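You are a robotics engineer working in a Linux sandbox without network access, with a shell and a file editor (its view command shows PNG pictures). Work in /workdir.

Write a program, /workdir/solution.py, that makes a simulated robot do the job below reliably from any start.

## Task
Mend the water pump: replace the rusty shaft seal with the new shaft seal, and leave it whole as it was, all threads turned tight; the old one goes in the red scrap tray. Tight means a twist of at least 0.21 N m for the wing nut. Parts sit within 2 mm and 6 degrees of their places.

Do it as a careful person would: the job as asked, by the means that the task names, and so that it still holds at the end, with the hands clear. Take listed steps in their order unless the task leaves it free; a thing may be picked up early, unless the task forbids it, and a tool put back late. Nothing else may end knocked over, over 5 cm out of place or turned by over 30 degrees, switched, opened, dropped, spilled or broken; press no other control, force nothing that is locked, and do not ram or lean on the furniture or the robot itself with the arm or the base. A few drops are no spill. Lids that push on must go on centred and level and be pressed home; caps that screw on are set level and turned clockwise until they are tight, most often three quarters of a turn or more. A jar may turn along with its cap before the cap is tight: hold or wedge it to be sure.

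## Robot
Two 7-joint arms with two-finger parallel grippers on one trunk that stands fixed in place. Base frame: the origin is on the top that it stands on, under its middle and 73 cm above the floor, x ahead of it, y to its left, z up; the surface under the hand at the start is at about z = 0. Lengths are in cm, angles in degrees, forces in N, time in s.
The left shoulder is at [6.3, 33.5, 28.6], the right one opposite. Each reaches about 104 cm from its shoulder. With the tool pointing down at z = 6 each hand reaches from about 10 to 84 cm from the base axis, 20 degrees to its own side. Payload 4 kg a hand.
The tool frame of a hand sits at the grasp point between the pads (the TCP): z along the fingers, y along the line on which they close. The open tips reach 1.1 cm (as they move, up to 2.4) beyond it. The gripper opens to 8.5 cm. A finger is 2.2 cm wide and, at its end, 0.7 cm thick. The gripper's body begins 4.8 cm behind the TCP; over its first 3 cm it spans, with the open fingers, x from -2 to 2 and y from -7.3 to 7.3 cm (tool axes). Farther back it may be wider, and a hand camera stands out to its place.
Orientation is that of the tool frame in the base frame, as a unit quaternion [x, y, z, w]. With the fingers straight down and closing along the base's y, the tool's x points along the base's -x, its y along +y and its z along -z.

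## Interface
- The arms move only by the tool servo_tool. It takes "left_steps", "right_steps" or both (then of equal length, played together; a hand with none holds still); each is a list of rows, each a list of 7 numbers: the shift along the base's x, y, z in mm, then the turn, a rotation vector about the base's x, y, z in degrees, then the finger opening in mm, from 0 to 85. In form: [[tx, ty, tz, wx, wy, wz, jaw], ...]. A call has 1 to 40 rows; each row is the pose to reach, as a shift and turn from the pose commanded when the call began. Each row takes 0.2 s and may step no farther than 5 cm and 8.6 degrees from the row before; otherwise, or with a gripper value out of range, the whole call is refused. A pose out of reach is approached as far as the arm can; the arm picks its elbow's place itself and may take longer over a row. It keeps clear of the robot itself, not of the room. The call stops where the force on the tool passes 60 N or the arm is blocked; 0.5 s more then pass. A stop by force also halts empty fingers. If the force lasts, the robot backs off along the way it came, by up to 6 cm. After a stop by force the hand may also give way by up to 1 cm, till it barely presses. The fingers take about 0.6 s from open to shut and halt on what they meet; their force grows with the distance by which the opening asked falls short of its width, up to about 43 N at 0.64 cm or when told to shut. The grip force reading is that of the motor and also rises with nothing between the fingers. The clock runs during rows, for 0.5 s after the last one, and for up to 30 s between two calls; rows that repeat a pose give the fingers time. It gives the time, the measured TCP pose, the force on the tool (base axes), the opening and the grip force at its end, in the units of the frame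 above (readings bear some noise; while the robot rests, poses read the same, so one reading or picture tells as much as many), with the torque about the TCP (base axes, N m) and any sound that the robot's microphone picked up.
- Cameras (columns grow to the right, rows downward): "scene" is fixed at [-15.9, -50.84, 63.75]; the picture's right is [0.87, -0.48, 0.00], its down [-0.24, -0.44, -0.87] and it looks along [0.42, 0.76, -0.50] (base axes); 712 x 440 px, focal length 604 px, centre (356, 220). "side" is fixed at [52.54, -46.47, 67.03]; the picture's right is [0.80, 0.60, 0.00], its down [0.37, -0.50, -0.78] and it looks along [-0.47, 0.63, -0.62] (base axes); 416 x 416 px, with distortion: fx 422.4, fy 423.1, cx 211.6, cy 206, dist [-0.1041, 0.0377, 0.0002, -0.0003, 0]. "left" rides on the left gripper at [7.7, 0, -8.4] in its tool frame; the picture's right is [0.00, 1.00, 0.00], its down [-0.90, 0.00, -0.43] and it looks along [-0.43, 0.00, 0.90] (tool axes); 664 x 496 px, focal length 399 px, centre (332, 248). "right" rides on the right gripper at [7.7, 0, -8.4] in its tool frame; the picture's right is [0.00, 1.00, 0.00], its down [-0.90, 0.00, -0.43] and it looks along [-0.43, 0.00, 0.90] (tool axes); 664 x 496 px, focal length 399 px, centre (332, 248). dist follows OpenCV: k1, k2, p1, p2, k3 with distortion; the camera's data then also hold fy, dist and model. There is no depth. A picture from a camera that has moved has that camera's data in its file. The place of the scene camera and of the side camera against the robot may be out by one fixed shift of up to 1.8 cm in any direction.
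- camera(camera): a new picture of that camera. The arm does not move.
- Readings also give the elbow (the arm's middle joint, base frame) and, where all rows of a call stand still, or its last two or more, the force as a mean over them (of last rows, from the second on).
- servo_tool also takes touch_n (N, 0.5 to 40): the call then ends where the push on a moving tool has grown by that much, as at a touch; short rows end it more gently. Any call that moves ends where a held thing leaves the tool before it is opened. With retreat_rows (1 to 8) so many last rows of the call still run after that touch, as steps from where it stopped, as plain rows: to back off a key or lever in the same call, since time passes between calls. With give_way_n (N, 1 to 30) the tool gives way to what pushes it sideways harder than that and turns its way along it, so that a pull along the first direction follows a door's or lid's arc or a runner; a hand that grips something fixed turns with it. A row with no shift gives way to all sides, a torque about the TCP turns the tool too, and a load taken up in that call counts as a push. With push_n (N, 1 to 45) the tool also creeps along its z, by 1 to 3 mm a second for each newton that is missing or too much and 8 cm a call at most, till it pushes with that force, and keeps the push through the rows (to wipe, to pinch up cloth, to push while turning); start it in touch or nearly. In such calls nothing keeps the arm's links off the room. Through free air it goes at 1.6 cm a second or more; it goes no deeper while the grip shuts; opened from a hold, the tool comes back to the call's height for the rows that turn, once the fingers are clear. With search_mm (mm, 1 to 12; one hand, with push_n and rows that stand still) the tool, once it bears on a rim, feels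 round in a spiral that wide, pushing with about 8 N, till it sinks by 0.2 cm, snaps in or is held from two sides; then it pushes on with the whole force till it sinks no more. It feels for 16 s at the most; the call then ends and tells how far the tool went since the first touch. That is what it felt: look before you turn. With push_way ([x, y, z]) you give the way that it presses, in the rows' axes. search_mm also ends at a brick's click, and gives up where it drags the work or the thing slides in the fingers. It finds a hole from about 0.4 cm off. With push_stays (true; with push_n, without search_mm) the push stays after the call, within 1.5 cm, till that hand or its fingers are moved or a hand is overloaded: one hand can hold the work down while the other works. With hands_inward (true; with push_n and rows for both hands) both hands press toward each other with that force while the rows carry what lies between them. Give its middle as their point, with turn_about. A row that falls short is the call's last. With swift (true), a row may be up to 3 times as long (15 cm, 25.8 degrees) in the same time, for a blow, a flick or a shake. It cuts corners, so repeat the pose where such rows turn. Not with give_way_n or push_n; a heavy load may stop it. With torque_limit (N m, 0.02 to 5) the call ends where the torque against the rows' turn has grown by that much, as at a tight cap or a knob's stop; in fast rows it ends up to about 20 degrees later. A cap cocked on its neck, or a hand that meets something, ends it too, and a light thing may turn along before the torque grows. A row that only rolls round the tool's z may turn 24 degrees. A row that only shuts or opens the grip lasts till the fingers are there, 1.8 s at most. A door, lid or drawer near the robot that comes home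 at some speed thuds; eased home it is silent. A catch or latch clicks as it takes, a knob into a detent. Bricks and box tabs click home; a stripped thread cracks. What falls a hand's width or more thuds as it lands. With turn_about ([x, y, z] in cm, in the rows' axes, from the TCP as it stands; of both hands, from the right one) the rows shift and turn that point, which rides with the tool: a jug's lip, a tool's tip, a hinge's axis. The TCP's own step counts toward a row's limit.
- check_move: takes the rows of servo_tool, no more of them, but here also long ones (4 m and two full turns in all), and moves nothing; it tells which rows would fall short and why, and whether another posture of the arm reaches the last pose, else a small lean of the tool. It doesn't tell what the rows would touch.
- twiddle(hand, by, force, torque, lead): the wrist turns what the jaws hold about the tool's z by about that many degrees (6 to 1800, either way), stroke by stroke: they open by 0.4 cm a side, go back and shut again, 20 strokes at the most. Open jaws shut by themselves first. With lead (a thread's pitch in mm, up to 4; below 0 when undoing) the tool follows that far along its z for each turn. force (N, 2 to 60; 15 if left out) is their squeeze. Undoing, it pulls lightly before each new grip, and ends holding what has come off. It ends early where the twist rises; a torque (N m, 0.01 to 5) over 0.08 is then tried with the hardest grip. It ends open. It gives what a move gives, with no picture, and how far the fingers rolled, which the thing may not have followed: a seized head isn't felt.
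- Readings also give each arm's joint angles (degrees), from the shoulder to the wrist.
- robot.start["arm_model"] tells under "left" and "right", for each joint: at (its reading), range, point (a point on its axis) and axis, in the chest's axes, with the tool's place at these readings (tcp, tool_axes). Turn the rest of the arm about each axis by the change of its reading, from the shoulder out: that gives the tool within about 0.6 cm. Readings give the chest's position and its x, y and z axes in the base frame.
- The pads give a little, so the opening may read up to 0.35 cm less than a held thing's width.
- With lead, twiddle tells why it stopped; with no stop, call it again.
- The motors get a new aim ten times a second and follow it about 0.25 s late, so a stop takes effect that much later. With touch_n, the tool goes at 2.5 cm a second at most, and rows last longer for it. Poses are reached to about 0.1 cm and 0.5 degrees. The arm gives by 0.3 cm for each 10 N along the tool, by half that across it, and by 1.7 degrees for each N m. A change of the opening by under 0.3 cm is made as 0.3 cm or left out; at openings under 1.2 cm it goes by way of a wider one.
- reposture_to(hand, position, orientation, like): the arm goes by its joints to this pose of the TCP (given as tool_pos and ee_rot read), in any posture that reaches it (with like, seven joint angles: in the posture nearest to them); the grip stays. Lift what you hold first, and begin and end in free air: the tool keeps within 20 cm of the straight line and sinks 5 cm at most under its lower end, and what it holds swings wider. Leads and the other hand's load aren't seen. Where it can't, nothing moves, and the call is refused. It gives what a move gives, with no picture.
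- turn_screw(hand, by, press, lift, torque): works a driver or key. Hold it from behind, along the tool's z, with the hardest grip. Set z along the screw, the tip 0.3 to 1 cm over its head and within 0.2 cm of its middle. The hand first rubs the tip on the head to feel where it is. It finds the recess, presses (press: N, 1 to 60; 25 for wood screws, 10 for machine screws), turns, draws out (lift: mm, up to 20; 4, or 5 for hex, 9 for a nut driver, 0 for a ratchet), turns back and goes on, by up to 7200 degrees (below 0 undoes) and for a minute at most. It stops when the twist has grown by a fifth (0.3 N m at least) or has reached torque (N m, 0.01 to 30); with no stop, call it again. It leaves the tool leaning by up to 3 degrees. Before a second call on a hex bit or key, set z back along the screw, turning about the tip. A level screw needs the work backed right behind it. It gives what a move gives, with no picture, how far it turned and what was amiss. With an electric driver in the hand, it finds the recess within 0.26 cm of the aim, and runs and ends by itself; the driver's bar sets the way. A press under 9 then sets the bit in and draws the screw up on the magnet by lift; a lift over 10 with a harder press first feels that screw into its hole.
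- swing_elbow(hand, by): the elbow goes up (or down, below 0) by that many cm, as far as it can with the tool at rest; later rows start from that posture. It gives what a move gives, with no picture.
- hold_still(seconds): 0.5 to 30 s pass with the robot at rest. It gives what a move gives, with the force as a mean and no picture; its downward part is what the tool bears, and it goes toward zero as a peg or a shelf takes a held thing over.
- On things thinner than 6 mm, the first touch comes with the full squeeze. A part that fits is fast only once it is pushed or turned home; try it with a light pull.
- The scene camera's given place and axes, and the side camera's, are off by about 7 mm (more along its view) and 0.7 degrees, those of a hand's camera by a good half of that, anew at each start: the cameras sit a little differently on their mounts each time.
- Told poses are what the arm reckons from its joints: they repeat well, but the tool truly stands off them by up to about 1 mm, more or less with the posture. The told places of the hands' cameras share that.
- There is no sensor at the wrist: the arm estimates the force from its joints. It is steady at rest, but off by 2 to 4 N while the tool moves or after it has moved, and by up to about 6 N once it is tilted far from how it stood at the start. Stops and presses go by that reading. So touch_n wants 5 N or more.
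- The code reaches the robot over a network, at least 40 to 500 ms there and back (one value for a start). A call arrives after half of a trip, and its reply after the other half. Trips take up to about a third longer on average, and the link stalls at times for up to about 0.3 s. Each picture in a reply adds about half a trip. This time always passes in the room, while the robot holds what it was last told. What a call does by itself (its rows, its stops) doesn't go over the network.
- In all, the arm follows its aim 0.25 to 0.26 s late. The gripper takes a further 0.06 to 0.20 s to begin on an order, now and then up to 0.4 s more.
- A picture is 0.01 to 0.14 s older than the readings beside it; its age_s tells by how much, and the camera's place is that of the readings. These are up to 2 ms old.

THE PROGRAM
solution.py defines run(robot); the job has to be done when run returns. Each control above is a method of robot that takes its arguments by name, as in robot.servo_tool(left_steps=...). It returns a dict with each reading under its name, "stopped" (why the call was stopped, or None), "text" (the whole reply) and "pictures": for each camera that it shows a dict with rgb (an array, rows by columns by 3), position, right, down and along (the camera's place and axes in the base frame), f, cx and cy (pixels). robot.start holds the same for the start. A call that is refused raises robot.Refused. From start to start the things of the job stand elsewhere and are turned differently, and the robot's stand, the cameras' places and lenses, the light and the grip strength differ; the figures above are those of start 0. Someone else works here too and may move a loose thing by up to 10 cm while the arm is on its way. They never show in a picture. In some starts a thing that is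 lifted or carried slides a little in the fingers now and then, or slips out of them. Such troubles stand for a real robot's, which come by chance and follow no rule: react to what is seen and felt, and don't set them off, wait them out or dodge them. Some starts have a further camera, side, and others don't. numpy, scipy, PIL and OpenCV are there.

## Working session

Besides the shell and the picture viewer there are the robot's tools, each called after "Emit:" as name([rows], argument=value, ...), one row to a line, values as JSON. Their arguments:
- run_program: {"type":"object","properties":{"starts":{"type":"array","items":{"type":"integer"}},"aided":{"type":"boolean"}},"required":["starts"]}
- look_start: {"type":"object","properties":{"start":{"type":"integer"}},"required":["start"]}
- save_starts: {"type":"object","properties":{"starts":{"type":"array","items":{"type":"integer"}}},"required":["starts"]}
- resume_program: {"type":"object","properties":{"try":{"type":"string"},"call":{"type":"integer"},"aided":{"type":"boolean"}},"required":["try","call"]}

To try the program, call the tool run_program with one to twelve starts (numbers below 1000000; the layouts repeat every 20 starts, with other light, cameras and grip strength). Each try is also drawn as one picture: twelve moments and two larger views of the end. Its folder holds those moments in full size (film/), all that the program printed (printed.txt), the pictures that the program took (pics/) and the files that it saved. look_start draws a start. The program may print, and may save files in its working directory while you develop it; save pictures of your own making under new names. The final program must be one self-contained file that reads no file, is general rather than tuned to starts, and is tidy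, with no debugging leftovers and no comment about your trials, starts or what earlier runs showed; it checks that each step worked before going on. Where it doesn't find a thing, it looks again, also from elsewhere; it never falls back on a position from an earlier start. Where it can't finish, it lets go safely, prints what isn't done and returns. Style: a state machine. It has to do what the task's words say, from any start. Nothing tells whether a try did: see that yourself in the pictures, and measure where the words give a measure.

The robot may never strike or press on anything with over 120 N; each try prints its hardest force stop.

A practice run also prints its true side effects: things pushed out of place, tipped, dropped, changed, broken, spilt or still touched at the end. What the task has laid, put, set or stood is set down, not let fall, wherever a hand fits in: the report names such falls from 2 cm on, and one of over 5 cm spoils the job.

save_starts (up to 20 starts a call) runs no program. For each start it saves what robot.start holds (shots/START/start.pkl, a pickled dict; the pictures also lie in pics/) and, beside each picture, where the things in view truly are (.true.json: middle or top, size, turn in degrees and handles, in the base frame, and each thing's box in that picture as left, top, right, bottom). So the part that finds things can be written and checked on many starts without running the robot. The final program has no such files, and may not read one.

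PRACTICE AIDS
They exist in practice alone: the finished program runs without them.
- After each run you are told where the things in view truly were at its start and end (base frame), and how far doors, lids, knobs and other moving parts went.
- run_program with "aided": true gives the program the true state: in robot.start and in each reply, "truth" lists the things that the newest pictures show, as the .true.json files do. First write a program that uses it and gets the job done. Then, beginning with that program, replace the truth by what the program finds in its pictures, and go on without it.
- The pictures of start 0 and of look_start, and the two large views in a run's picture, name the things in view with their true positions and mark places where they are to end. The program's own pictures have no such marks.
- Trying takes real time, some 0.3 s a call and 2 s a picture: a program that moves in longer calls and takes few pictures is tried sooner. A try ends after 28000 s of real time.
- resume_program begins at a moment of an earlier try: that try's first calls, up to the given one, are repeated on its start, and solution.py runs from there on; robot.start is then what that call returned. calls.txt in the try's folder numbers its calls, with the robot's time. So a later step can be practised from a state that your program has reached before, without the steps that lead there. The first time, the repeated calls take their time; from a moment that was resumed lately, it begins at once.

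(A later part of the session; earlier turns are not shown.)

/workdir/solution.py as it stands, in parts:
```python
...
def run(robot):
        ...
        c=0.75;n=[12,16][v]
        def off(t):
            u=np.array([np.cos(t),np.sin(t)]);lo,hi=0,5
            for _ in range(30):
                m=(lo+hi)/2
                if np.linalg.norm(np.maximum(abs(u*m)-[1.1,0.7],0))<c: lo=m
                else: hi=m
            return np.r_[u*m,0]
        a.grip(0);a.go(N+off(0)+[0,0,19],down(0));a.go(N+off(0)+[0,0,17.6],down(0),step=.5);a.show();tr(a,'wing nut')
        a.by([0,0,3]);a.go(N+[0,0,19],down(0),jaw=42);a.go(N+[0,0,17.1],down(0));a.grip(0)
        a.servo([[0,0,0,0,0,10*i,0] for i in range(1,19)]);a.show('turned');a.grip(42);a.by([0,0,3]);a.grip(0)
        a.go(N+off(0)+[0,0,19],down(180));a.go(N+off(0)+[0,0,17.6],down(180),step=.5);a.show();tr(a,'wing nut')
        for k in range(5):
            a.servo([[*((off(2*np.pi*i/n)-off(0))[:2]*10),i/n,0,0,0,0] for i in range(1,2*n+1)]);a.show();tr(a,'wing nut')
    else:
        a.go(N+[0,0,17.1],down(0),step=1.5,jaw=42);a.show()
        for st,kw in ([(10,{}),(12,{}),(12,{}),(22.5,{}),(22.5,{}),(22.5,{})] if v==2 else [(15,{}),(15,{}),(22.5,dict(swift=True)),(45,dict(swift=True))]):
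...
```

```bash
cd /workdir; for s in 0 1 4 8; do echo == $s; grep . runs/006_start$s/printed.txt | sed 's/(\[24.0, -1.4, 15.0\], -90.0, 0, \[14.1, 16.0\]), //; s/  */ /g'; done
```

```text
== 0
park t 8.4 p [ 25. -65.02 42. ] ypr [120.1 -0.06 -0.1 ] w 8.51 g 0.0 F [ 0.5 0.7 -0.7] T [ 0.19 0.09 -0.16] q [-55.8, 8.0, 4.7, 77.1, -0.8, 95.0, 0.4] stop None
[-59.320441072974695, 7.3102355213921815, 0.0, 77.95437098191516, 0.0, 94.73539349669267, -0.6795589270253117]
 t 11.1 p [ 24. -12.59 25.96] ypr [0.11 0. 0. ] w 8.51 g 0.1 F [-0.8 1.3 -0.5] T [-0.02 -0.05 0.03] q [69.4, 26.7, 1.7, 80.4, -0.8, 72.9, 112.3] stop None
[68.99165052168362, 27.31387181127484, 0.0, 79.5252274876773, 0.0, 73.16090070104785, 111.0083494783164]
 t 15.2 p [ 25.89 -12.61 17.51] ypr [0. 0.11 0.11] w 0.0 g 34.7 F [-1.6 1.3 0.8] T [-0.13 -0.18 0.25] q [66.6, 32.4, 0.5, 87.4, -0.4, 60.4, 114.1] stop None
 [([24.0, -12.6, 15.0], -90.0, 0, [14.1, 16.0])]
turned t 24.3 p [ 24.05 -12.59 17.19] ypr [-179.77 -0. 0.23] w 3.15 g 42.4 F [0.1 0.1 2.5] T [-0.15 0.02 0.12] q [96.8, 37.3, 47.1, 90.8, -29.6, 64.8, -42.9] stop None
 t 30.5 p [ 25.81 -12.56 17.64] ypr [179.89 0.34 0.34] w 0.0 g 34.2 F [-0.5 -0.3 -0.6] T [0.18 0.14 0.2 ] q [95.1, 37.7, 47.8, 89.4, -29.8, 65.8, -40.9] stop None
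 [([24.0, -12.6, 15.1], 90.0, 0, [14.1, 16.0])]
 t 36.3 p [ 24.28 -13.46 17.84] ypr [179.07 -0.91 1.15] w 0.0 g 34.7 F [-21. -12.2 0.2] T [-0.29 -0.13 0.25] q [95.7, 37.6, 47.0, 88.9, -30.7, 66.4, -41.3] stop None
 [([24.0, -12.6, 15.2], 9.0, 0, [14.2, 16.1])]
 t 42.2 p [ 25.83 -12.54 17.94] ypr [-179.77 0.11 0.34] w 0.0 g 34.4 F [-1.6 1.1 -0.2] T [-0.08 -0.28 0.16] q [94.6, 37.5, 47.2, 88.9, -29.2, 66.3, -41.7] stop None
 [([24.0, -12.6, 15.3], -61.0, 0, [14.3, 16.2])]
 t 48.0 p [ 25.7 -12.8 18.23] ypr [-179.88 0.23 0.46] w 0.0 g 34.9 F [-3.2 -3.5 -2.1] T [-0.07 -0.4 -0.04] q [95.4, 37.6, 48.3, 88.6, -29.9, 66.7, -41.3] stop None
 [([24.0, -12.6, 15.4], 32.0, 0, [14.4, 16.3])]
 t 53.8 p [ 25.62 -12.75 18.39] ypr [-179.88 0.11 0.46] w 0.0 g 34.8 F [-5.3 -4.3 -1.7] T [-0.1 -0.45 0.27] q [95.2, 37.3, 47.9, 88.6, -29.5, 66.9, -41.7] stop None
 [([24.0, -12.6, 15.5], 33.0, 0, [14.5, 16.4])]
 t 59.6 p [ 25.66 -12.78 18.58] ypr [-179.88 0.11 0.46] w 0.0 g 34.5 F [-3. -5. -0.3] T [-0.05 -0.57 0.13] q [95.1, 37.2, 47.8, 88.3, -29.2, 67.1, -41.9] stop None
 [([24.0, -12.6, 15.6], 31.0, 0, [14.6, 16.5])]
== 1
park t 8.2 p [ 24.98 -65.02 41.99] ypr [119.9 -0.02 -0.26] w 8.5 g 0.0 F [-0.7 0.4 -0.7] T [-0.01 0.16 0.05] q [-56.6, 7.9, 3.8, 77.2, -0.8, 94.9, 0.2] stop None
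[-59.34733900762329, 7.294943390923046, 0.0, 77.99058742739086, 0.0, 94.7144691816861, -0.6526609923766955]
 t 10.7 p [ 23.95 -12.61 25.94] ypr [ 0.11 -0.11 0.11] w 8.5 g 0.0 F [ 0.5 -0.2 -0.5] T [-0.05 0.04 0.04] q [69.0, 26.8, 0.9, 80.2, -0.3, 73.0, 111.8] stop None
[69.05413814819235, 27.322923644195726, 0.0, 79.54848810969798, 0.0, 73.12858824610629, 110.94586185180765]
 t 14.6 p [ 25.85 -12.65 17.56] ypr [-0.34 -0. -0.11] w 0.0 g 26.9 F [-0.7 -0.7 0.7] T [-0.01 -0.02 -0.05] q [67.2, 32.2, 1.4, 87.6, -1.0, 60.0, 114.8] stop None
 [([24.0, -12.6, 15.0], -90.0, 0, [14.1, 16.0])]
turned t 23.8 p [ 24.09 -12.63 17.2 ] ypr [-179.54 -0. 0.23] w 3.2 g 37.4 F [ 3. -1. 0.7] T [ 0.07 0.11 -0.09] q [96.8, 37.3, 47.1, 90.8, -29.5, 64.7, -43.1] stop None
 t 29.4 p [ 25.82 -12.63 17.66] ypr [180. -0.11 0.34] w 0.0 g 29.8 F [0.2 1. 0. ] T [-0.14 -0.04 -0.07] q [94.7, 38.0, 47.6, 88.9, -30.0, 66.3, -40.9] stop None
 [([24.0, -12.6, 15.1], 90.0, 0, [14.1, 16.0])]
 t 36.6 p [ 25.88 -12.85 18.06] ypr [180. -0.11 0.57] w 0.0 g 29.8 F [ 0.2 -3.2 1.3] T [-0.24 -0.04 0.04] q [94.4, 37.6, 47.3, 88.5, -29.8, 66.5, -41.2] stop None
 [([24.0, -12.6, 15.2], 32.0, 0, [14.2, 16.1])]
 t 43.8 p [ 25.79 -12.87 18.12] ypr [-180. 0. 0.69] w 0.0 g 29.4 F [ 1.1 -6.2 -1.6] T [0. 0.14 0.01] q [94.6, 37.4, 47.2, 88.6, -29.5, 66.4, -41.4] stop None
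 [([24.0, -12.6, 15.3], -149.0, 0, [14.4, 16.3])]
 t 51.2 p [ 25.79 -12.7 18.26] ypr [180. -0.11 0.34] w 0.0 g 29.8 F [ 0.8 -0.1 -0.5] T [ 0.02 0.17 -0.08] q [94.4, 37.3, 47.0, 88.4, -29.1, 66.9, -41.7] stop None
 [([24.0, -12.6, 15.5], 118.0, 0, [14.6, 16.5])]
 t 58.4 p [ 25.81 -12.83 18.4 ] ypr [-180. 0. 0.57] w 0.0 g 29.5 F [ 1.4 -4.5 -1.7] T [-0.07 0.24 -0.05] q [94.9, 37.5, 48.0, 88.3, -29.8, 67.1, -41.2] stop None
 [([24.0, -12.6, 15.6], -146.0, 0, [14.7, 16.6])]
 t 65.7 p [ 25.82 -12.63 18.68] ypr [180. -0.11 0.34] w 0.0 g 29.8 F [-0.6 -0.9 -2.4] T [ 0.11 -0.12 -0.03] q [94.8, 37.2, 47.9, 88.1, -29.3, 67.6, -41.5] stop None
 [([24.0, -12.6, 15.7], -131.0, 0, [14.7, 16.6])]
== 4
park t 8.0 p [ 24.99 -65.07 41.98] ypr [120. 0.14 -0.21] w 8.53 g 0.1 F [-0.7 -0.2 -1.6] T [ 0.1 -0.06 -0.09] q [-56.3, 7.9, 4.2, 77.2, -0.8, 94.8, 0.4] stop None
[-59.37371470647563, 7.360529978852941, 0.0, 77.93205594103492, 0.0, 94.70741408011213, -0.6262852935243757]
 t 10.5 p [ 23.95 -12.62 25.97] ypr [0.11 0. 0. ] w 8.53 g 0.0 F [-0.3 -0.4 0.5] T [ 0.15 -0.02 0.07] q [69.4, 26.8, 1.6, 80.3, -0.7, 73.0, 112.1] stop None
[69.05828590256938, 27.32326458337688, 0.0, 79.49073332070756, 0.0, 73.18600209591557, 110.94171409743063]
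 t 12.3 p [ 24.07 -12.61 17.12] ypr [ 0.11 -0. 0.11] w 4.16 g 0.0 F [0.6 0.8 1.4] T [-0.14 0.14 0.03] q [69.4, 31.8, 1.8, 89.3, -1.1, 59.0, 112.6] stop None
grip t 13.3 p [ 24.1 -12.58 17.09] ypr [-0.23 0. 0. ] w 3.15 g 33.5 F [-0.2 -0.5 0.9] T [-0.06 0. 0.01] q [69.3, 31.8, 1.6, 89.4, -1.0, 58.8, 112.8] stop None
turned 10 t 17.5 p [ 23.9 -12.58 17.13] ypr [180. -0.23 0.11] w 3.19 g 34.4 F [-1.7 2.1 0.5] T [-0.36 0.2 -0.03] q [97.1, 37.6, 47.6, 90.8, -30.0, 65.2, -42.4] stop None
open t 18.5 p [ 24.05 -12.59 17.15] ypr [-179.89 -0.23 0.11] w 4.24 g 0.1 F [-0.4 0.2 0.2] T [-0.06 0. -0.04] q [96.9, 37.6, 47.6, 90.7, -30.0, 65.2, -42.3] stop None
back t 22.7 p [ 24.05 -12.62 17.19] ypr [-0.11 -0. -0.11] w 4.24 g 0.1 F [-1.4 0. -0.1] T [-0.08 -0.26 -0.08] q [69.0, 31.6, 1.2, 89.5, -0.8, 58.8, 112.6] stop None
 [([24.0, -12.6, 15.1], 90.0, 0, [14.1, 16.0])]
grip t 23.8 p [ 24.04 -12.58 17.18] ypr [0. 0.11 0. ] w 3.19 g 33.6 F [-0.9 0.7 -0.3] T [-0.11 -0.22 -0.02] q [69.0, 31.7, 1.3, 89.5, -0.9, 58.9, 112.5] stop None
turned 12 t 27.6 p [ 23.95 -12.58 17.22] ypr [180. -0.34 0.11] w 3.19 g 33.7 F [-2.6 1.2 0.4] T [-0.11 -0.01 -0.03] q [96.9, 37.5, 47.4, 90.6, -29.9, 65.3, -42.6] stop None
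open t 28.6 p [ 24.09 -12.55 17.22] ypr [-179.89 -0.34 -0. ] w 4.24 g 0.1 F [-1.4 0.2 0.1] T [-0.07 -0.21 0.04] q [96.7, 37.5, 47.4, 90.5, -29.9, 65.4, -42.5] stop None
back t 32.2 p [ 24.01 -12.56 17.24] ypr [-0.34 0. 0. ] w 4.24 g 0.2 F [-0.1 0.3 0.8] T [-0.1 0.05 -0.01] q [69.1, 31.6, 1.3, 89.5, -0.8, 58.9, 112.7] stop None
 [([24.0, -12.6, 15.1], -90.0, 0, [14.2, 16.1])]
grip t 34.1 p [ 24.04 -12.56 17.25] ypr [-0.23 -0. -0.23] w 3.19 g 33.1 F [-0.3 -0.6 0.6] T [ 0.02 0.02 -0.01] q [69.0, 31.5, 1.3, 89.7, -0.9, 58.6, 112.7] stop None
turned 12 t 37.7 p [ 23.95 -12.59 17.29] ypr [-179.66 -0.23 -0. ] w 3.19 g 33.5 F [-3.5 1.3 -1.5] T [-0.05 0.09 -0.08] q [96.6, 37.3, 46.8, 90.5, -29.3, 65.3, -43.4] stop None
open t 38.7 p [ 24.09 -12.55 17.31] ypr [179.77 -0.23 0. ] w 4.24 g 0.1 F [-1.1 -0.2 -0.8] T [0.01 0.08 0.08] q [96.4, 37.3, 46.7, 90.4, -29.2, 65.3, -42.8] stop None
back t 42.3 p [ 24.07 -12.57 17.32] ypr [-0.34 -0.23 0. ] w 4.24 g 0.1 F [-1. 0.3 0.7] T [ 0.04 -0.19 0.02] q [69.4, 31.5, 1.7, 89.4, -0.8, 59.0, 112.7] stop None
 [([24.0, -12.6, 15.2], 90.0, 0, [14.2, 16.1])]
grip t 44.1 p [ 24.05 -12.57 17.35] ypr [-0.11 -0.23 0. ] w 3.19 g 33.2 F [-0.9 1.3 -0.2] T [ 0. -0.17 0.03] q [69.4, 31.5, 1.7, 89.4, -0.9, 59.0, 112.6] stop None
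turned 22.5 t 47.5 p [ 23.95 -12.59 17.37] ypr [-179.77 -0.34 0.11] w 3.19 g 33.8 F [-2.4 1.8 0.2] T [-0.23 -0.04 -0.07] q [107.1, 47.9, 72.0, 91.0, -46.9, 76.2, -28.8] stop None
open t 48.5 p [ 24.03 -12.58 17.31] ypr [-180. 0. 0.11] w 4.24 g 0.0 F [-0.4 1.5 -1.2] T [-0.23 -0.19 0.01] q [107.2, 47.9, 72.0, 91.1, -46.8, 76.0, -28.7] stop None
back t 51.3 p [ 24.13 -12.59 17.32] ypr [-0.23 0.11 -0.34] w 4.24 g 0.2 F [ 0.2 0.4 -0.3] T [-0.07 0. 0.08] q [33.3, 48.6, -65.6, 88.1, 45.4, 73.0, 75.1] stop None
 [([24.0, -12.6, 15.2], -90.0, 0, [14.3, 16.2])]
grip t 52.6 p [ 24.1 -12.57 17.39] ypr [-0. 0.11 -0.23] w 3.19 g 33.6 F [-0.7 0.7 -1. ] T [-0.03 -0.06 0.1 ] q [33.5, 48.5, -65.4, 87.9, 45.2, 73.1, 75.1] stop None
turned 22.5 t 55.4 p [ 23.91 -12.59 17.42] ypr [-179.89 -0.23 0.34] w 3.19 g 33.6 F [-2. 3.3 -1.2] T [-0.23 0.32 0.06] q [107.2, 47.8, 72.0, 91.2, -46.9, 76.0, -28.7] stop None
open t 56.4 p [ 24.07 -12.58 17.44] ypr [179.77 0.11 -0.11] w 4.24 g 0.1 F [-0.7 0.3 0.6] T [-0.1 -0.13 0.04] q [107.2, 47.9, 71.9, 90.8, -46.4, 76.1, -28.7] stop None
back t 59.4 p [ 24.05 -12.58 17.34] ypr [-0.23 -0. -0.23] w 4.24 g 0.1 F [-0.8 0.6 0.6] T [-0.18 -0.03 0.06] q [33.5, 48.5, -65.5, 88.0, 45.4, 73.1, 75.0] stop None
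 [([24.0, -12.6, 15.3], 90.0, 0, [14.3, 16.2])]
grip t 60.7 p [ 24.03 -12.58 17.39] ypr [-0.11 -0. -0.11] w 3.19 g 33.8 F [-0.9 0.4 -1.2] T [ 0.03 -0.06 0.05] q [33.6, 48.4, -65.4, 87.9, 45.3, 73.2, 74.9] stop None
turned 22.5 t 63.5 p [ 23.95 -12.58 17.44] ypr [-179.77 -0.12 0.34] w 3.19 g 33.4 F [-1.2 4.1 -0.1] T [ 0.09 -0.05 -0.16] q [107.4, 47.9, 72.4, 91.3, -47.1, 76.0, -28.6] stop None
open t 65.3 p [ 23.94 -12.61 17.45] ypr [-179.31 -0. 0.34] w 4.24 g 0.1 F [-0.6 0.8 -0.7] T [-0.13 -0.02 -0.06] q [107.5, 47.8, 72.3, 91.3, -47.0, 75.8, -29.1] stop None
back t 68.3 p [ 24.08 -12.61 17.44] ypr [-0.34 -0. -0.23] w 4.24 g 0.0 F [-0.9 -0.4 1.1] T [ 0.09 0.04 -0.03] q [33.6, 48.3, -65.2, 87.8, 45.1, 73.1, 75.4] stop None
 [([24.0, -12.6, 15.3], -89.0, 0, [14.4, 16.3])]
== 8
park t 8.0 p [ 25.03 -65.03 42.03] ypr [120.25 -0.14 0.21] w 8.52 g 0.2 F [ 0.5 -1.1 -0.1] T [0.31 0.17 0. ] q [-61.1, 8.3, -2.2, 76.7, 0.5, 95.1, -0.7] stop None
[-59.28810320344895, 7.346873160575853, 0.0, 77.85651446956798, 0.0, 94.79661236985616, -0.7118967965510592]
 t 11.2 p [ 23.99 -12.59 26. ] ypr [-0.23 0. 0. ] w 8.52 g 0.0 F [ 1.2 0.6 -0.8] T [-0.09 0.2 0.09] q [69.1, 26.8, 1.2, 80.3, -0.6, 73.0, 112.4] stop None
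[69.00248485849541, 27.29311382005388, 0.0, 79.48307624408406, 0.0, 73.22380993586205, 110.9975151415046]
 t 13.2 p [ 24. -12.56 17.14] ypr [ 0.34 0. -0.11] w 4.16 g 0.2 F [0.2 0.2 0.1] T [-0.22 0.33 0.05] q [69.3, 31.6, 1.6, 89.7, -1.0, 58.7, 112.4] stop None
grip t 14.5 p [ 24.01 -12.62 17.17] ypr [ 0.34 0. -0.23] w 3.2 g 42.5 F [-0.6 1.2 2.5] T [-0.26 0.26 0.08] q [69.3, 31.6, 1.6, 89.7, -1.0, 58.6, 112.4] stop None
turned 15 t 18.0 p [ 23.95 -12.63 17.21] ypr [-179.66 0.11 0. ] w 3.2 g 42.6 F [-0.7 2.1 3.2] T [-0.18 0.11 0.08] q [98.4, 38.3, 50.0, 90.7, -31.3, 65.8, -41.8] stop None
open t 19.4 p [ 23.96 -12.61 17.11] ypr [-179.66 0.11 0. ] w 4.2 g 0.1 F [ 0.3 1.2 -0.1] T [-0.14 0.24 0.01] q [98.4, 38.4, 49.9, 90.8, -31.3, 65.7, -41.7] stop None
back t 22.7 p [ 23.97 -12.62 17.16] ypr [-0.11 -0.11 -0.34] w 4.2 g 0.1 F [-0.3 -1. -0.1] T [0.13 0.1 0.13] q [37.3, 43.4, -55.0, 88.5, 37.5, 67.7, 80.8] stop None
 [([24.0, -12.6, 15.1], 90.0, 0, [14.1, 16.0])]
grip t 24.4 p [ 23.98 -12.6 17.18] ypr [ 0.11 -0.11 -0.34] w 3.16 g 43.2 F [-0.2 -0.8 0.7] T [0.16 0.09 0.12] q [37.4, 43.3, -54.8, 88.4, 37.4, 67.7, 80.6] stop None
turned 15 t 27.7 p [ 24.02 -12.64 17.24] ypr [-179.54 -0.12 0.23] w 3.16 g 42.7 F [ 1.5 0.6 -1.8] T [-0.28 0.44 0.09] q [95.1, 36.4, 43.9, 90.6, -27.4, 64.0, -45.0] stop None
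open t 28.8 p [ 24.02 -12.65 17.24] ypr [-179.77 -0.12 0.23] w 4.2 g 0.0 F [ 1.4 -0.5 -1.9] T [-0.01 0.41 0.03] q [95.1, 36.4, 43.8, 90.6, -27.4, 64.0, -44.9] stop None
back t 32.3 p [ 23.99 -12.65 17.24] ypr [ 0.11 0.34 -0.11] w 4.2 g 0.2 F [ 0.6 0.5 -0.4] T [-0.13 0.21 -0.01] q [39.6, 41.3, -49.5, 88.1, 32.9, 66.1, 84.2] stop None
 [([24.0, -12.6, 15.1], -90.0, 0, [14.2, 16.1])]
grip t 34.0 p [ 24.01 -12.63 17.25] ypr [ 0.34 0.34 -0.23] w 3.16 g 43.1 F [ 1.4 1.7 -0.9] T [-0.26 0.28 0. ] q [39.5, 41.1, -49.5, 88.2, 32.9, 65.9, 84.1] stop None
turned 22.5 t 37.0 p [ 23.99 -12.6 17.3 ] ypr [-179.54 -0. 0.34] w 3.16 g 42.7 F [0.1 0. 2.8] T [ 0.15 -0.01 0.02] q [107.6, 48.6, 73.2, 91.2, -47.8, 76.5, -28.4] stop None
open t 38.2 p [ 23.97 -12.59 17.18] ypr [-179.54 -0. 0.23] w 4.2 g 0.1 F [-0.1 -1.5 0.6] T [ 0.2 -0.09 -0.09] q [107.5, 48.6, 73.0, 91.3, -47.8, 76.4, -28.4] stop None
back t 41.2 p [ 24.05 -12.6 17.28] ypr [ 0.23 0. -0.23] w 4.2 g 0.0 F [-0.5 0.9 0.1] T [-0.05 0.1 -0.02] q [33.8, 48.1, -64.5, 88.0, 44.8, 72.5, 75.0] stop None
 [([24.0, -12.6, 15.2], 91.0, 0, [14.2, 16.1])]
grip t 43.4 p [ 24.03 -12.59 17.28] ypr [ 0.46 0. -0.11] w 3.16 g 42.6 F [0.1 1.8 1.1] T [-0.08 0.19 0.02] q [33.9, 48.0, -64.4, 88.0, 44.6, 72.6, 74.9] stop None
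row 1 steps farther than a row can; nothing moved
```

```bash
cd /workdir && python3 -c "
import pickle,numpy as np
from scipy.spatial.transform import Rotation as Rot
np.set_printoptions(suppress=True,precision=4,linewidth=200)
for s in [4,8]:
    L=pickle.load(open(f'runs/006_start{s}/log.pkl','rb'))
    for e in L:
        R=Rot.from_quat(e['quat']);p=e['pic']
        print(e['p'],e['quat'],p['position'],p['along'],p['right'],p['position']-e['p']-R.apply([7.7,0,-8.42]))
"
cat > lib1.py <<'E'
import numpy as np, cv2, pickle, time
from scipy.spatial.transform import Rotation as Rot
np.set_printoptions(suppress=True,precision=3,linewidth=200)
DOWN=Rot.from_quat([0,1,0,0])
SH={'left':np.array([6.3,33.5]),'right':np.array([6.3,-33.5])}
def down(yaw,tilt=0.0):
    return Rot.from_euler('z',yaw,degrees=True)*Rot.from_euler('y',tilt,degrees=True)*DOWN
def posture(side,p,yaw,tilt=0):
    w=np.array(p,float)-down(yaw,tilt).apply([0,0,30.95])
    d=w[:2]-SH[side];az=np.degrees(np.arctan2(d[1],d[0]));r=np.hypot(*d);h=w[2]-28.6
    D=np.hypot(r,h);A,B=42.1,31.4
    q4=np.arccos(np.clip((D*D-A*A-B*B)/(2*A*B),-1,1))
    q2=np.degrees(np.arctan2(r,h)-np.arctan2(B*np.sin(q4),A+B*np.cos(q4)));q4=np.degrees(q4)
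    s=1 if side=='right' else -1
    return [float(x) for x in [s*az,q2,0,q4,0,180-q2-q4,(s*(yaw-az))%360-180]]
LOG=[]
class Arm:
    def __init__(s,robot,side):
        s.robot=robot;s.side=side;s.note(robot.start);s.jaw=min(85,s.width*10)
        if robot.start[side+'_grasp_force']>3: s.jaw=0
        s.sync()
    def sync(s): s.c=s.p.copy();s.C=s.R
    def note(s,r):
        s.r=r;h=s.side
        s.p=np.array(r[h+'_tool_pos'],float);s.R=Rot.from_quat(r[h+'_ee_rot']);s.width=r[h+'_width']
        s.F=np.array(r[h+'_contact_force']);s.T=np.array(r[h+'_torque']);s.q=r[h+'_joint angles']
        return r
    def show(s,tag='',q=False):
        e=(s.R*DOWN.inv()).as_euler('ZYX',degrees=True)
        f=lambda v,n=2:'['+' '.join('%.*f'%(n,x) for x in v)+']'
        print(tag,'t',s.r['t'],'c',f(s.c),'p',f(s.p),f(e,1),'w',s.width,'g',s.r[s.side+'_grasp_force'],'F',f(s.F,1),'T',f(s.T),f(s.q,0) if q else '')
        ex=[l for l in s.r['text'].split('\n') if not l.startswith(('t:','left_','right_','chest')) and 'allow a turn' not in l]
        if ex: print('    >>',' | '.join(ex)[:700])
    def servo(s,rows,**k):
        rows=[[float(x) for x in r] for r in rows]
        r=s.note(s.robot.servo_tool(**{s.side+'_steps':rows},**k))
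        s.c=s.c+np.array(rows[-1][:3])/10;s.C=Rot.from_rotvec(rows[-1][3:6],degrees=True)*s.C
        if r['stopped'] or 'push_n' in k or 'give_way_n' in k: s.sync()
        return r
    def go(s,p=None,yaw=None,tilt=0,jaw=None,step=3.0,turn=8.0,n=None,**k):
        p=s.c if p is None else np.array(p,float);R=s.C if yaw is None else down(yaw,tilt)
        if jaw is not None: s.jaw=jaw
        d=p-s.c;w=(R*s.C.inv()).as_rotvec(degrees=True)
        n=n or int(max(1,np.ceil(np.linalg.norm(d)/step),np.ceil(np.linalg.norm(w)/turn)))
        return s.servo([[*(d*10*k/n),*(w*k/n),s.jaw] for k in range(1,n+1)],**k)
    def by(s,d,**k): return s.go(s.c+np.array(d,float),**k)
    def roll(s,deg,dz=0,st=12,**k):
        n=int(np.ceil(abs(deg)/st));return s.servo([[0,0,10*dz*i/n,0,0,deg*i/n,s.jaw] for i in range(1,n+1)],**k)
    def grip(s,jaw,**k):
        s.jaw=jaw;return s.servo([[0,0,0,0,0,0,jaw]],**k)
    def still(s,n=4,**k): return s.servo([[0,0,0,0,0,0,s.jaw]]*n,**k)
    def repo(s,p,yaw,tilt=0):
        s.note(s.robot.reposture_to(hand=s.side,position=[float(x) for x in p],orientation=[float(x) for x in down(yaw,tilt).as_quat()],like=posture(s.side,p,yaw,tilt)))
        s.c=np.array(p,float);s.C=down(yaw,tilt)
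    def view(s,target,dist,yaw,tilt=0):
        R=down(yaw,tilt);s.repo(np.array(target)-R.apply([-0.43,0,0.903])*dist-R.apply([7.7,0,-8.4]),yaw,tilt)
    def snap(s,tag,name=None):
        r=s.robot.camera(camera=s.side);s.lastpic=r;p=r['pictures'][s.side]
        LOG.append(dict(tag=tag,side=s.side,pic=p,p=s.p,quat=s.R.as_quat(),c=s.c,C=s.C.as_quat(),q=s.q,width=s.width,truth=r.get('truth')))
        if name:
            T=truth(r,name);print('    #%d'%(len(LOG)-1),tag,[(x['centre'],x['yaw'],x['tilt'],x['foot_top_z']) for x in T]);return T
def truth(r,name):
    return [x for x in r['truth'] if name in x['name'] and 'centre' in x]
def done():
    pickle.dump(LOG,open('log.pkl','wb'));print('\n'*2000)
def run(robot):
    try: main(robot)
    finally: done()
E
cat > e4.py <<'E'
def main(robot):
    r=Arm(robot,'right');a=Arm(robot,'left')
    r.repo([25,-65,42],120)
    P=np.array([24,-7,15.])
    for yaw in [0,90,180,270]:
        a.view(P,18,yaw);a.snap('cal')
    for y,spot in [(-12.6,[26,-21,0]),(-1.4,[21,-21,0])]:
        N=np.array([24,y,0])
        a.repo(N+[0,0,22],0);a.snap('nut')
        a.go(N+[0,0,19],jaw=44);a.snap('nut')
        a.go(N+[0,0,17.1],step=1);a.snap('nut')
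        for k in range(36):
            a.grip(0);a.roll(180,.05)
            if k>=14:
                a.still();a.show('turned %d'%k);f=a.F[2]
                a.by([0,0,.3],n=2);a.still();a.show('pull');a.snap('pull','wing nut')
                if a.F[2]>f-3.5: break
                a.by([0,0,-.3],n=2)
            a.grip(44);a.roll(-180)
        a.by([0,0,3]);a.snap('held','wing nut');a.by([0,0,2])
        a.go(np.array(spot)+[0,0,23]);a.go(np.array(spot)+[0,0,5]);a.snap('held','wing nut')
        a.go(np.array(spot)+[0,0,2.5],step=.2,touch_n=5);a.show('set');a.snap('set','wing nut')
        a.grip(50);a.by([0,0,3]);a.snap('parked','wing nut');a.go(np.array(spot)+[0,0,23])
E
cat lib1.py e4.py > solution.py
```

```text
[ 24.05 -12.62  17.19] [ 0.001  1.    -0.001  0.   ] [ 16.45 -12.64  25.64] [ 0.4275 -0.0018 -0.904 ] [ 0.0009  1.     -0.0016] [ 0.1    -0.0522  0.03  ]
[ 24.01 -12.56  17.24] [0.003 1.    0.    0.   ] [ 16.41 -12.65  25.71] [ 0.4293 -0.0025 -0.9032] [ 0.0042  1.     -0.0008] [ 0.0999 -0.1362  0.05  ]
[ 24.07 -12.57  17.32] [0.003 1.    0.    0.002] [ 16.4  -12.64  25.73] [ 0.4319 -0.0014 -0.902 ] [0.0034 1.     0.0001] [ 0.0635 -0.1163  0.0209]
[ 24.13 -12.59  17.32] [ 0.002  1.    -0.003 -0.001] [ 16.51 -12.59  25.75] [ 0.4266 -0.0043 -0.9045] [ 0.0016  1.     -0.004 ] [ 0.063  -0.0813 -0.0051]
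[ 24.05 -12.58  17.34] [ 0.002  1.    -0.002  0.   ] [ 16.42 -12.59  25.76] [ 0.4287 -0.0034 -0.9035] [ 0.003   1.     -0.0024] [ 0.0699 -0.0745  0.0001]
[ 24.08 -12.61  17.44] [ 0.003  1.    -0.002  0.   ] [ 16.41 -12.58  25.82] [ 0.4298 -0.0038 -0.903 ] [ 0.0051  1.     -0.0018] [ 0.0298 -0.0499 -0.0398]
[ 23.97 -12.62  17.16] [ 0.001  1.    -0.003  0.001] [ 16.35 -12.61  25.57] [ 0.4308 -0.0026 -0.9024] [-0.0013  1.     -0.0034] [ 0.0968 -0.0559  0.0056]
[ 23.99 -12.65  17.24] [-0.001  1.    -0.001 -0.003] [ 16.42 -12.7   25.7 ] [ 0.4247  0.0027 -0.9053] [-0.0057  1.      0.0002] [ 0.0793 -0.0515 -0.006 ]
[ 24.05 -12.6   17.28] [-0.002  1.    -0.002  0.   ] [ 16.42 -12.67  25.69] [ 0.43    0.0012 -0.9029] [-0.006   1.     -0.0015] [ 0.07   -0.0729 -0.01  ]
```

Emit:
run_program(starts=[0,1,4,8], aided=true)

```text
start 0: the program ran to its end; ended at 390 s after 169 calls; force stops 0; side effects: none; picture: runs/007_start0/film.png
truly, at the start (base frame, cm): new shaft seal middle [28.1, 5.7, 0.8], turned -69.0 degrees; brass impeller middle [24.0, -7.0, 13.2], turned -90.0 degrees; pump cover middle [22.8, -7.0, 13.4], turned -90.0 degrees; wing nut middle [24.0, -1.4, 15.0], turned -90.0 degrees; wing nut middle [24.0, -12.6, 15.0], turned -90.0 degrees; red scrap tray top [23.8, 16.3, 0.4], turned 98.0 degrees; leaflet middle [42.8, 6.3, 13.3], turned -91.0 degrees; red scrap tray middle [23.8, 16.3, 1.5], turned 98.0 degrees
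truly, at the end (base frame, cm): new shaft seal middle [28.1, 5.7, 0.8], turned -69.0 degrees; pump cover middle [22.8, -7.0, 13.4], turned -90.0 degrees; wing nut middle [20.9, -21.0, 1.0], turned 91.0 degrees; wing nut middle [26.0, -21.0, 1.0], turned 91.0 degrees; red scrap tray top [23.8, 16.3, 0.4], turned 98.0 degrees; leaflet middle [42.8, 6.3, 13.3], turned -91.0 degrees; red scrap tray middle [23.8, 16.3, 1.5], turned 98.0 degrees
]
set t 385.2 c [20.98 -21.00 3.12] p [20.98 -21.00 3.12] [180.0 -0.1 0.1] w 3.19 g 42.6 F [-2.2 -0.1 -1.3] T [0.23 -0.33 0.32] 
    >> stopped in row 13 (left hand): the force on the tool changed by as much as was asked; the commanded pose now lies on the row's line, as far along as the tool got
    #18 set [([20.9, -21.0, 1.0], 91.0, 0, [0.0, 1.9]), ([26.0, -21.0, 1.0], 91.0, 0, [0.0, 1.9])]
    #19 parked [([20.9, -21.0, 1.0], 91.0, 0, [0.0, 1.9]), ([26.0, -21.0, 1.0], 91.0, 0, [0.0, 1.9])]

start 1: the program ran to its end; ended at 375 s after 169 calls; force stops 0; side effects: none; picture: runs/007_start1/film.png
truly, at the start (base frame, cm): new shaft seal middle [31.9, 9.5, 0.8], turned 110.0 degrees; brass impeller middle [24.0, -7.0, 13.2], turned -90.0 degrees; pump cover middle [22.8, -7.0, 13.4], turned -90.0 degrees; wing nut middle [24.0, -1.4, 15.0], turned -90.0 degrees; wing nut middle [24.0, -12.6, 15.0], turned -90.0 degrees; red scrap tray top [14.5, 11.7, 0.4], turned -68.0 degrees; leaflet middle [51.2, -13.9, 13.3], turned -84.0 degrees
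truly, at the end (base frame, cm): new shaft seal middle [31.9, 9.5, 0.8], turned 110.0 degrees; pump cover middle [22.8, -7.0, 13.4], turned -90.0 degrees; wing nut middle [20.9, -21.0, 1.0], turned 93.0 degrees; wing nut middle [26.0, -21.0, 1.0], turned 94.0 degrees; red scrap tray top [14.5, 11.7, 0.4], turned -68.0 degrees; leaflet middle [51.2, -13.9, 13.3], turned -84.0 degrees; red scrap tray middle [14.5, 11.7, 1.5], turned -68.0 degrees
9])]
set t 370.8 c [20.96 -21.02 3.13] p [20.96 -21.02 3.13] [179.9 -0.1 0.1] w 3.2 g 36.9 F [0.8 -1.1 0.7] T [0.17 0.21 -0.06] 
    >> stopped in row 13 (left hand): the force on the tool changed by as much as was asked; the commanded pose now lies on the row's line, as far along as the tool got
    #18 set [([20.9, -21.0, 1.0], 93.0, 0, [0.0, 1.9]), ([26.0, -21.0, 1.0], 94.0, 0, [0.0, 1.9])]
    #19 parked [([20.9, -21.0, 1.0], 93.0, 0, [0.0, 1.9]), ([26.0, -21.0, 1.0], 94.0, 0, [0.0, 1.9])]

start 4: the program ran to its end; ended at 372 s after 169 calls; force stops 0; side effects: none; picture: runs/007_start4/film.png
truly, at the start (base frame, cm): new shaft seal middle [30.5, 4.0, 0.8], turned 51.0 degrees; brass impeller middle [24.0, -7.0, 13.2], turned -90.0 degrees; pump cover middle [22.8, -7.0, 13.4], turned -90.0 degrees; wing nut middle [24.0, -1.4, 15.0], turned -90.0 degrees; wing nut middle [24.0, -12.6, 15.0], turned -90.0 degrees; red scrap tray top [15.0, 10.2, 0.4], turned -150.0 degrees; leaflet middle [49.4, -10.0, 13.3], turned -83.0 degrees
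truly, at the end (base frame, cm): new shaft seal middle [30.5, 4.0, 0.8], turned 51.0 degrees; pump cover middle [22.8, -7.0, 13.4], turned -90.0 degrees; wing nut middle [21.0, -21.0, 1.0], turned 91.0 degrees; wing nut middle [26.1, -21.1, 1.0], turned 91.0 degrees; red scrap tray top [15.0, 10.2, 0.4], turned -150.0 degrees; leaflet middle [49.4, -10.0, 13.3], turned -83.0 degrees; red scrap tray middle [15.0, 10.2, 1.5], turned -150.0 degrees
9])]
set t 367.9 c [21.00 -21.04 3.12] p [21.00 -21.04 3.12] [-180.0 0.1 0.1] w 3.19 g 33.5 F [0.4 0.9 1.4] T [-0.13 0.20 0.13] 
    >> stopped in row 13 (left hand): the force on the tool changed by as much as was asked; the commanded pose now lies on the row's line, as far along as the tool got
    #18 set [([21.0, -21.0, 1.0], 91.0, 0, [0.0, 1.9]), ([26.1, -21.1, 1.0], 91.0, 0, [0.0, 1.9])]
    #19 parked [([21.0, -21.0, 1.0], 91.0, 0, [0.0, 1.9]), ([26.1, -21.1, 1.0], 91.0, 0, [0.0, 1.9])]

start 8: the program ran to its end; ended at 397 s after 169 calls; force stops 0; side effects: none; picture: runs/007_start8/film.png
truly, at the start (base frame, cm): new shaft seal middle [27.0, 6.3, 0.8], turned -72.0 degrees; brass impeller middle [24.0, -7.0, 13.2], turned -90.0 degrees; pump cover middle [22.8, -7.0, 13.4], turned -90.0 degrees; wing nut middle [24.0, -1.4, 15.0], turned -90.0 degrees; wing nut middle [24.0, -12.6, 15.0], turned -90.0 degrees; red scrap tray top [12.5, 16.3, 0.4], turned 63.0 degrees; leaflet middle [44.9, 5.1, 13.3], turned -84.0 degrees
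truly, at the end (base frame, cm): new shaft seal middle [27.0, 6.3, 0.8], turned -72.0 degrees; pump cover middle [22.8, -7.0, 13.4], turned -90.0 degrees; wing nut middle [21.0, -21.0, 1.0], turned 91.0 degrees; wing nut middle [26.1, -21.0, 1.0], turned 92.0 degrees; red scrap tray top [12.5, 16.3, 0.4], turned 63.0 degrees; leaflet middle [44.9, 5.1, 13.3], turned -84.0 degrees; red scrap tray middle [12.5, 16.3, 1.5], turned 63.0 degrees
]
set t 392.0 c [20.99 -21.02 3.12] p [20.99 -21.02 3.12] [-180.0 0.0 -0.2] w 3.2 g 42.7 F [-1.8 0.7 -0.8] T [-0.17 -0.19 0.12] 
    >> stopped in row 12 (left hand): the force on the tool changed by as much as was asked; the commanded pose now lies on the row's line, as far along as the tool got
    #18 set [([21.0, -21.0, 1.0], 91.0, 0, [0.0, 1.9]), ([26.1, -21.0, 1.0], 92.0, 0, [0.0, 1.9])]
    #19 parked [([21.0, -21.0, 1.0], 91.0, 0, [0.0, 1.9]), ([26.1, -21.0, 1.0], 92.0, 0, [0.0, 1.9])]
```

```bash
cd /workdir; grep . runs/007_start0/printed.txt | sed 's/(\[24.0, -1.4, 15.0\], -90.0, 0, \[14.1, 16.0\]), //' | head -70
```

```text
turned 14 t 195.5 c [24.00 -12.60 17.85] p [23.97 -12.59 17.87] [179.8 0.3 -0.1] w 3.19 g 43.0 F [-1.0 0.4 -0.7] T [-0.01 -0.03 0.18] 
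pull t 198.1 c [24.00 -12.60 18.15] p [24.00 -12.57 18.13] [179.8 0.3 -0.1] w 3.19 g 42.7 F [-1.0 0.1 -1.6] T [-0.03 -0.02 0.00] 
    #7 pull [([24.0, -12.6, 15.9], 91.0, 0, [15.0, 16.9])]
    #8 held [([24.0, -12.6, 19.0], 91.0, 0, [18.1, 20.0])]
    #9 held [([26.0, -21.0, 2.8], 91.0, 0, [1.9, 3.8])]
set t 207.4 c [26.03 -21.02 3.16] p [26.03 -21.02 3.16] [179.9 -0.1 -0.1] w 3.19 g 42.7 F [-1.4 1.4 -0.1] T [-0.06 -0.04 0.28] 
    >> stopped in row 12 (left hand): the force on the tool changed by as much as was asked; the commanded pose now lies on the row's line, as far along as the tool got
    #10 set [([26.0, -21.0, 1.0], 91.0, 0, [0.0, 1.9])]
    #11 parked [([26.0, -21.0, 1.0], 91.0, 0, [0.0, 1.9])]
turned 14 t 372.5 c [24.00 -1.40 17.85] p [24.04 -1.42 17.82] [180.0 0.1 -0.1] w 3.19 g 43.6 F [-0.6 1.2 -1.5] T [-0.12 -0.07 -0.03] 
pull t 375.1 c [24.00 -1.40 18.15] p [24.03 -1.39 18.13] [180.0 0.1 -0.1] w 3.19 g 42.1 F [-0.2 0.8 -2.0] T [0.00 -0.16 -0.07] 
    #15 pull [([24.0, -1.4, 15.9], 91.0, 0, [15.0, 16.9]), ([26.0, -21.0, 1.0], 91.0, 0, [0.0, 1.9])]
    #16 held [([23.9, -1.4, 19.0], 91.0, 0, [18.1, 20.0]), ([26.0, -21.0, 1.0], 91.0, 0, [0.0, 1.9])]
    #17 held [([20.9, -21.0, 2.8], 91.0, 0, [1.8, 3.8]), ([26.0, -21.0, 1.0], 91.0, 0, [0.0, 1.9])]
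set t 385.2 c [20.98 -21.00 3.12] p [20.98 -21.00 3.12] [180.0 -0.1 0.1] w 3.19 g 42.6 F [-2.2 -0.1 -1.3] T [0.23 -0.33 0.32] 
    >> stopped in row 13 (left hand): the force on the tool changed by as much as was asked; the commanded pose now lies on the row's line, as far along as the tool got
    #18 set [([20.9, -21.0, 1.0], 91.0, 0, [0.0, 1.9]), ([26.0, -21.0, 1.0], 91.0, 0, [0.0, 1.9])]
    #19 parked [([20.9, -21.0, 1.0], 91.0, 0, [0.0, 1.9]), ([26.0, -21.0, 1.0], 91.0, 0, [0.0, 1.9])]
```

```bash
cd /workdir && cat > e5.py <<'E'
def main(robot):
    a=Arm(robot,'left')
    P=np.array([24,-7,0.])
    def pick(name,zg,yaw,jaw,up):
        a.repo(P+[0,0,23],yaw);a.go(jaw=jaw);a.snap('above',name)
        a.go(P+[0,0,zg],step=1);a.still();a.show('at');a.snap('at')
        a.grip(0);a.still();a.show('grip');a.snap('grip',name)
        for k in range(4):
            a.by([0,0,.4],n=2);a.still();a.show('lift')
        a.by([0,0,up],step=.5);a.still();a.show('up');a.snap('up',name)
    def put(name,spot,z,jaw):
        a.go([*a.c[:2],25]);a.go([*spot,25]);a.go([*spot,z+1.5]);a.go([*spot,z-1],step=.2,touch_n=5);a.show('set');a.snap('set',name)
        a.grip(jaw);a.by([0,0,5]);a.snap('parked',name);a.go([*spot,25])
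    def around(z,name):
        a.grip(85)
        for yaw,tilt in [(0,0),(0,25),(90,0),(180,0),(90,-30)]:
            a.view(P+[0,0,z],17 if tilt>=0 else 19,yaw,tilt);a.snap('view',name if yaw==180 else None)
        print(a.lastpic['truth'])
    pick('cover',17.0,90,55,5);put('cover',[22,-31],6.6,55)
    around(13.5,'impeller')
    pick('impeller',15.5,90,40,2);put('impeller',[12,-19],3.3,40)
    around(13,'seal')
    pick('rusty',13.3,90,45,3);put('rusty',[14,6],2.6,45)
    around(13,'seal')
E
cat lib1.py e5.py > solution.py
```

```text
(no output)
```

Emit:
resume_program(try="runs/007_start0", call=169, aided=true)

```text
start 0: the program ran to its end; ended at 591 s after 120 calls; force stops 0; side effects: none; picture: runs/008_start0/film.png
truly, at the start (base frame, cm): new shaft seal middle [28.1, 5.7, 0.8], turned -69.0 degrees; brass impeller middle [24.0, -7.0, 13.2], turned -90.0 degrees; pump cover middle [22.8, -7.0, 13.4], turned -90.0 degrees; wing nut middle [24.0, -1.4, 15.0], turned -90.0 degrees; wing nut middle [24.0, -12.6, 15.0], turned -90.0 degrees; red scrap tray top [23.8, 16.3, 0.4], turned 98.0 degrees; leaflet middle [42.8, 6.3, 13.3], turned -91.0 degrees; red scrap tray middle [23.8, 16.3, 1.5], turned 98.0 degrees
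truly, at the end (base frame, cm): new shaft seal middle [28.1, 5.7, 0.8], turned -69.0 degrees; brass impeller middle [11.4, -18.6, 1.0], turned -90.0 degrees; pump cover middle [20.8, -31.0, 3.0], turned -91.0 degrees; wing nut middle [20.9, -21.0, 1.0], turned 91.0 degrees; wing nut middle [26.0, -21.0, 1.0], turned 91.0 degrees; rusty shaft seal middle [14.0, 5.9, 0.8], turned -90.0 degrees; red scrap tray top [23.8, 16.3, 0.4], turned 98.0 degrees; leaflet middle [42.8, 6.3, 13.3], turned -91.0 degrees; red scrap tray middle [23.8, 16.3, 1.5], turned 98.0 degrees
[0.0, 1.9]}, {'name': 'rusty shaft seal', 'centre': [14.0, 5.9, 0.8], 'size': [2.6, 2.6, 1.5], 'yaw': -90.0, 'tilt': 0, 'foot_top_z': [0.0, 1.5]}, {'name': 'red scrap tray', 'top': [23.8, 16.3, 0.4], 'size': [12.0, 9.0], 'yaw': 98.0}, {'name': 'leaflet', 'centre': [42.8, 6.3, 13.3], 'size': [42.0, 19.3, 26.5], 'yaw': -91.0, 'tilt': 0, 'foot_top_z': [0.0, 26.5]}, {'name': 'red scrap tray', 'centre': [23.8, 16.3, 1.5], 'size': [13.0, 10.0, 3.0], 'yaw': 98.0, 'tilt': 0, 'foot_top_z': [0.0, 3.0]}]
```

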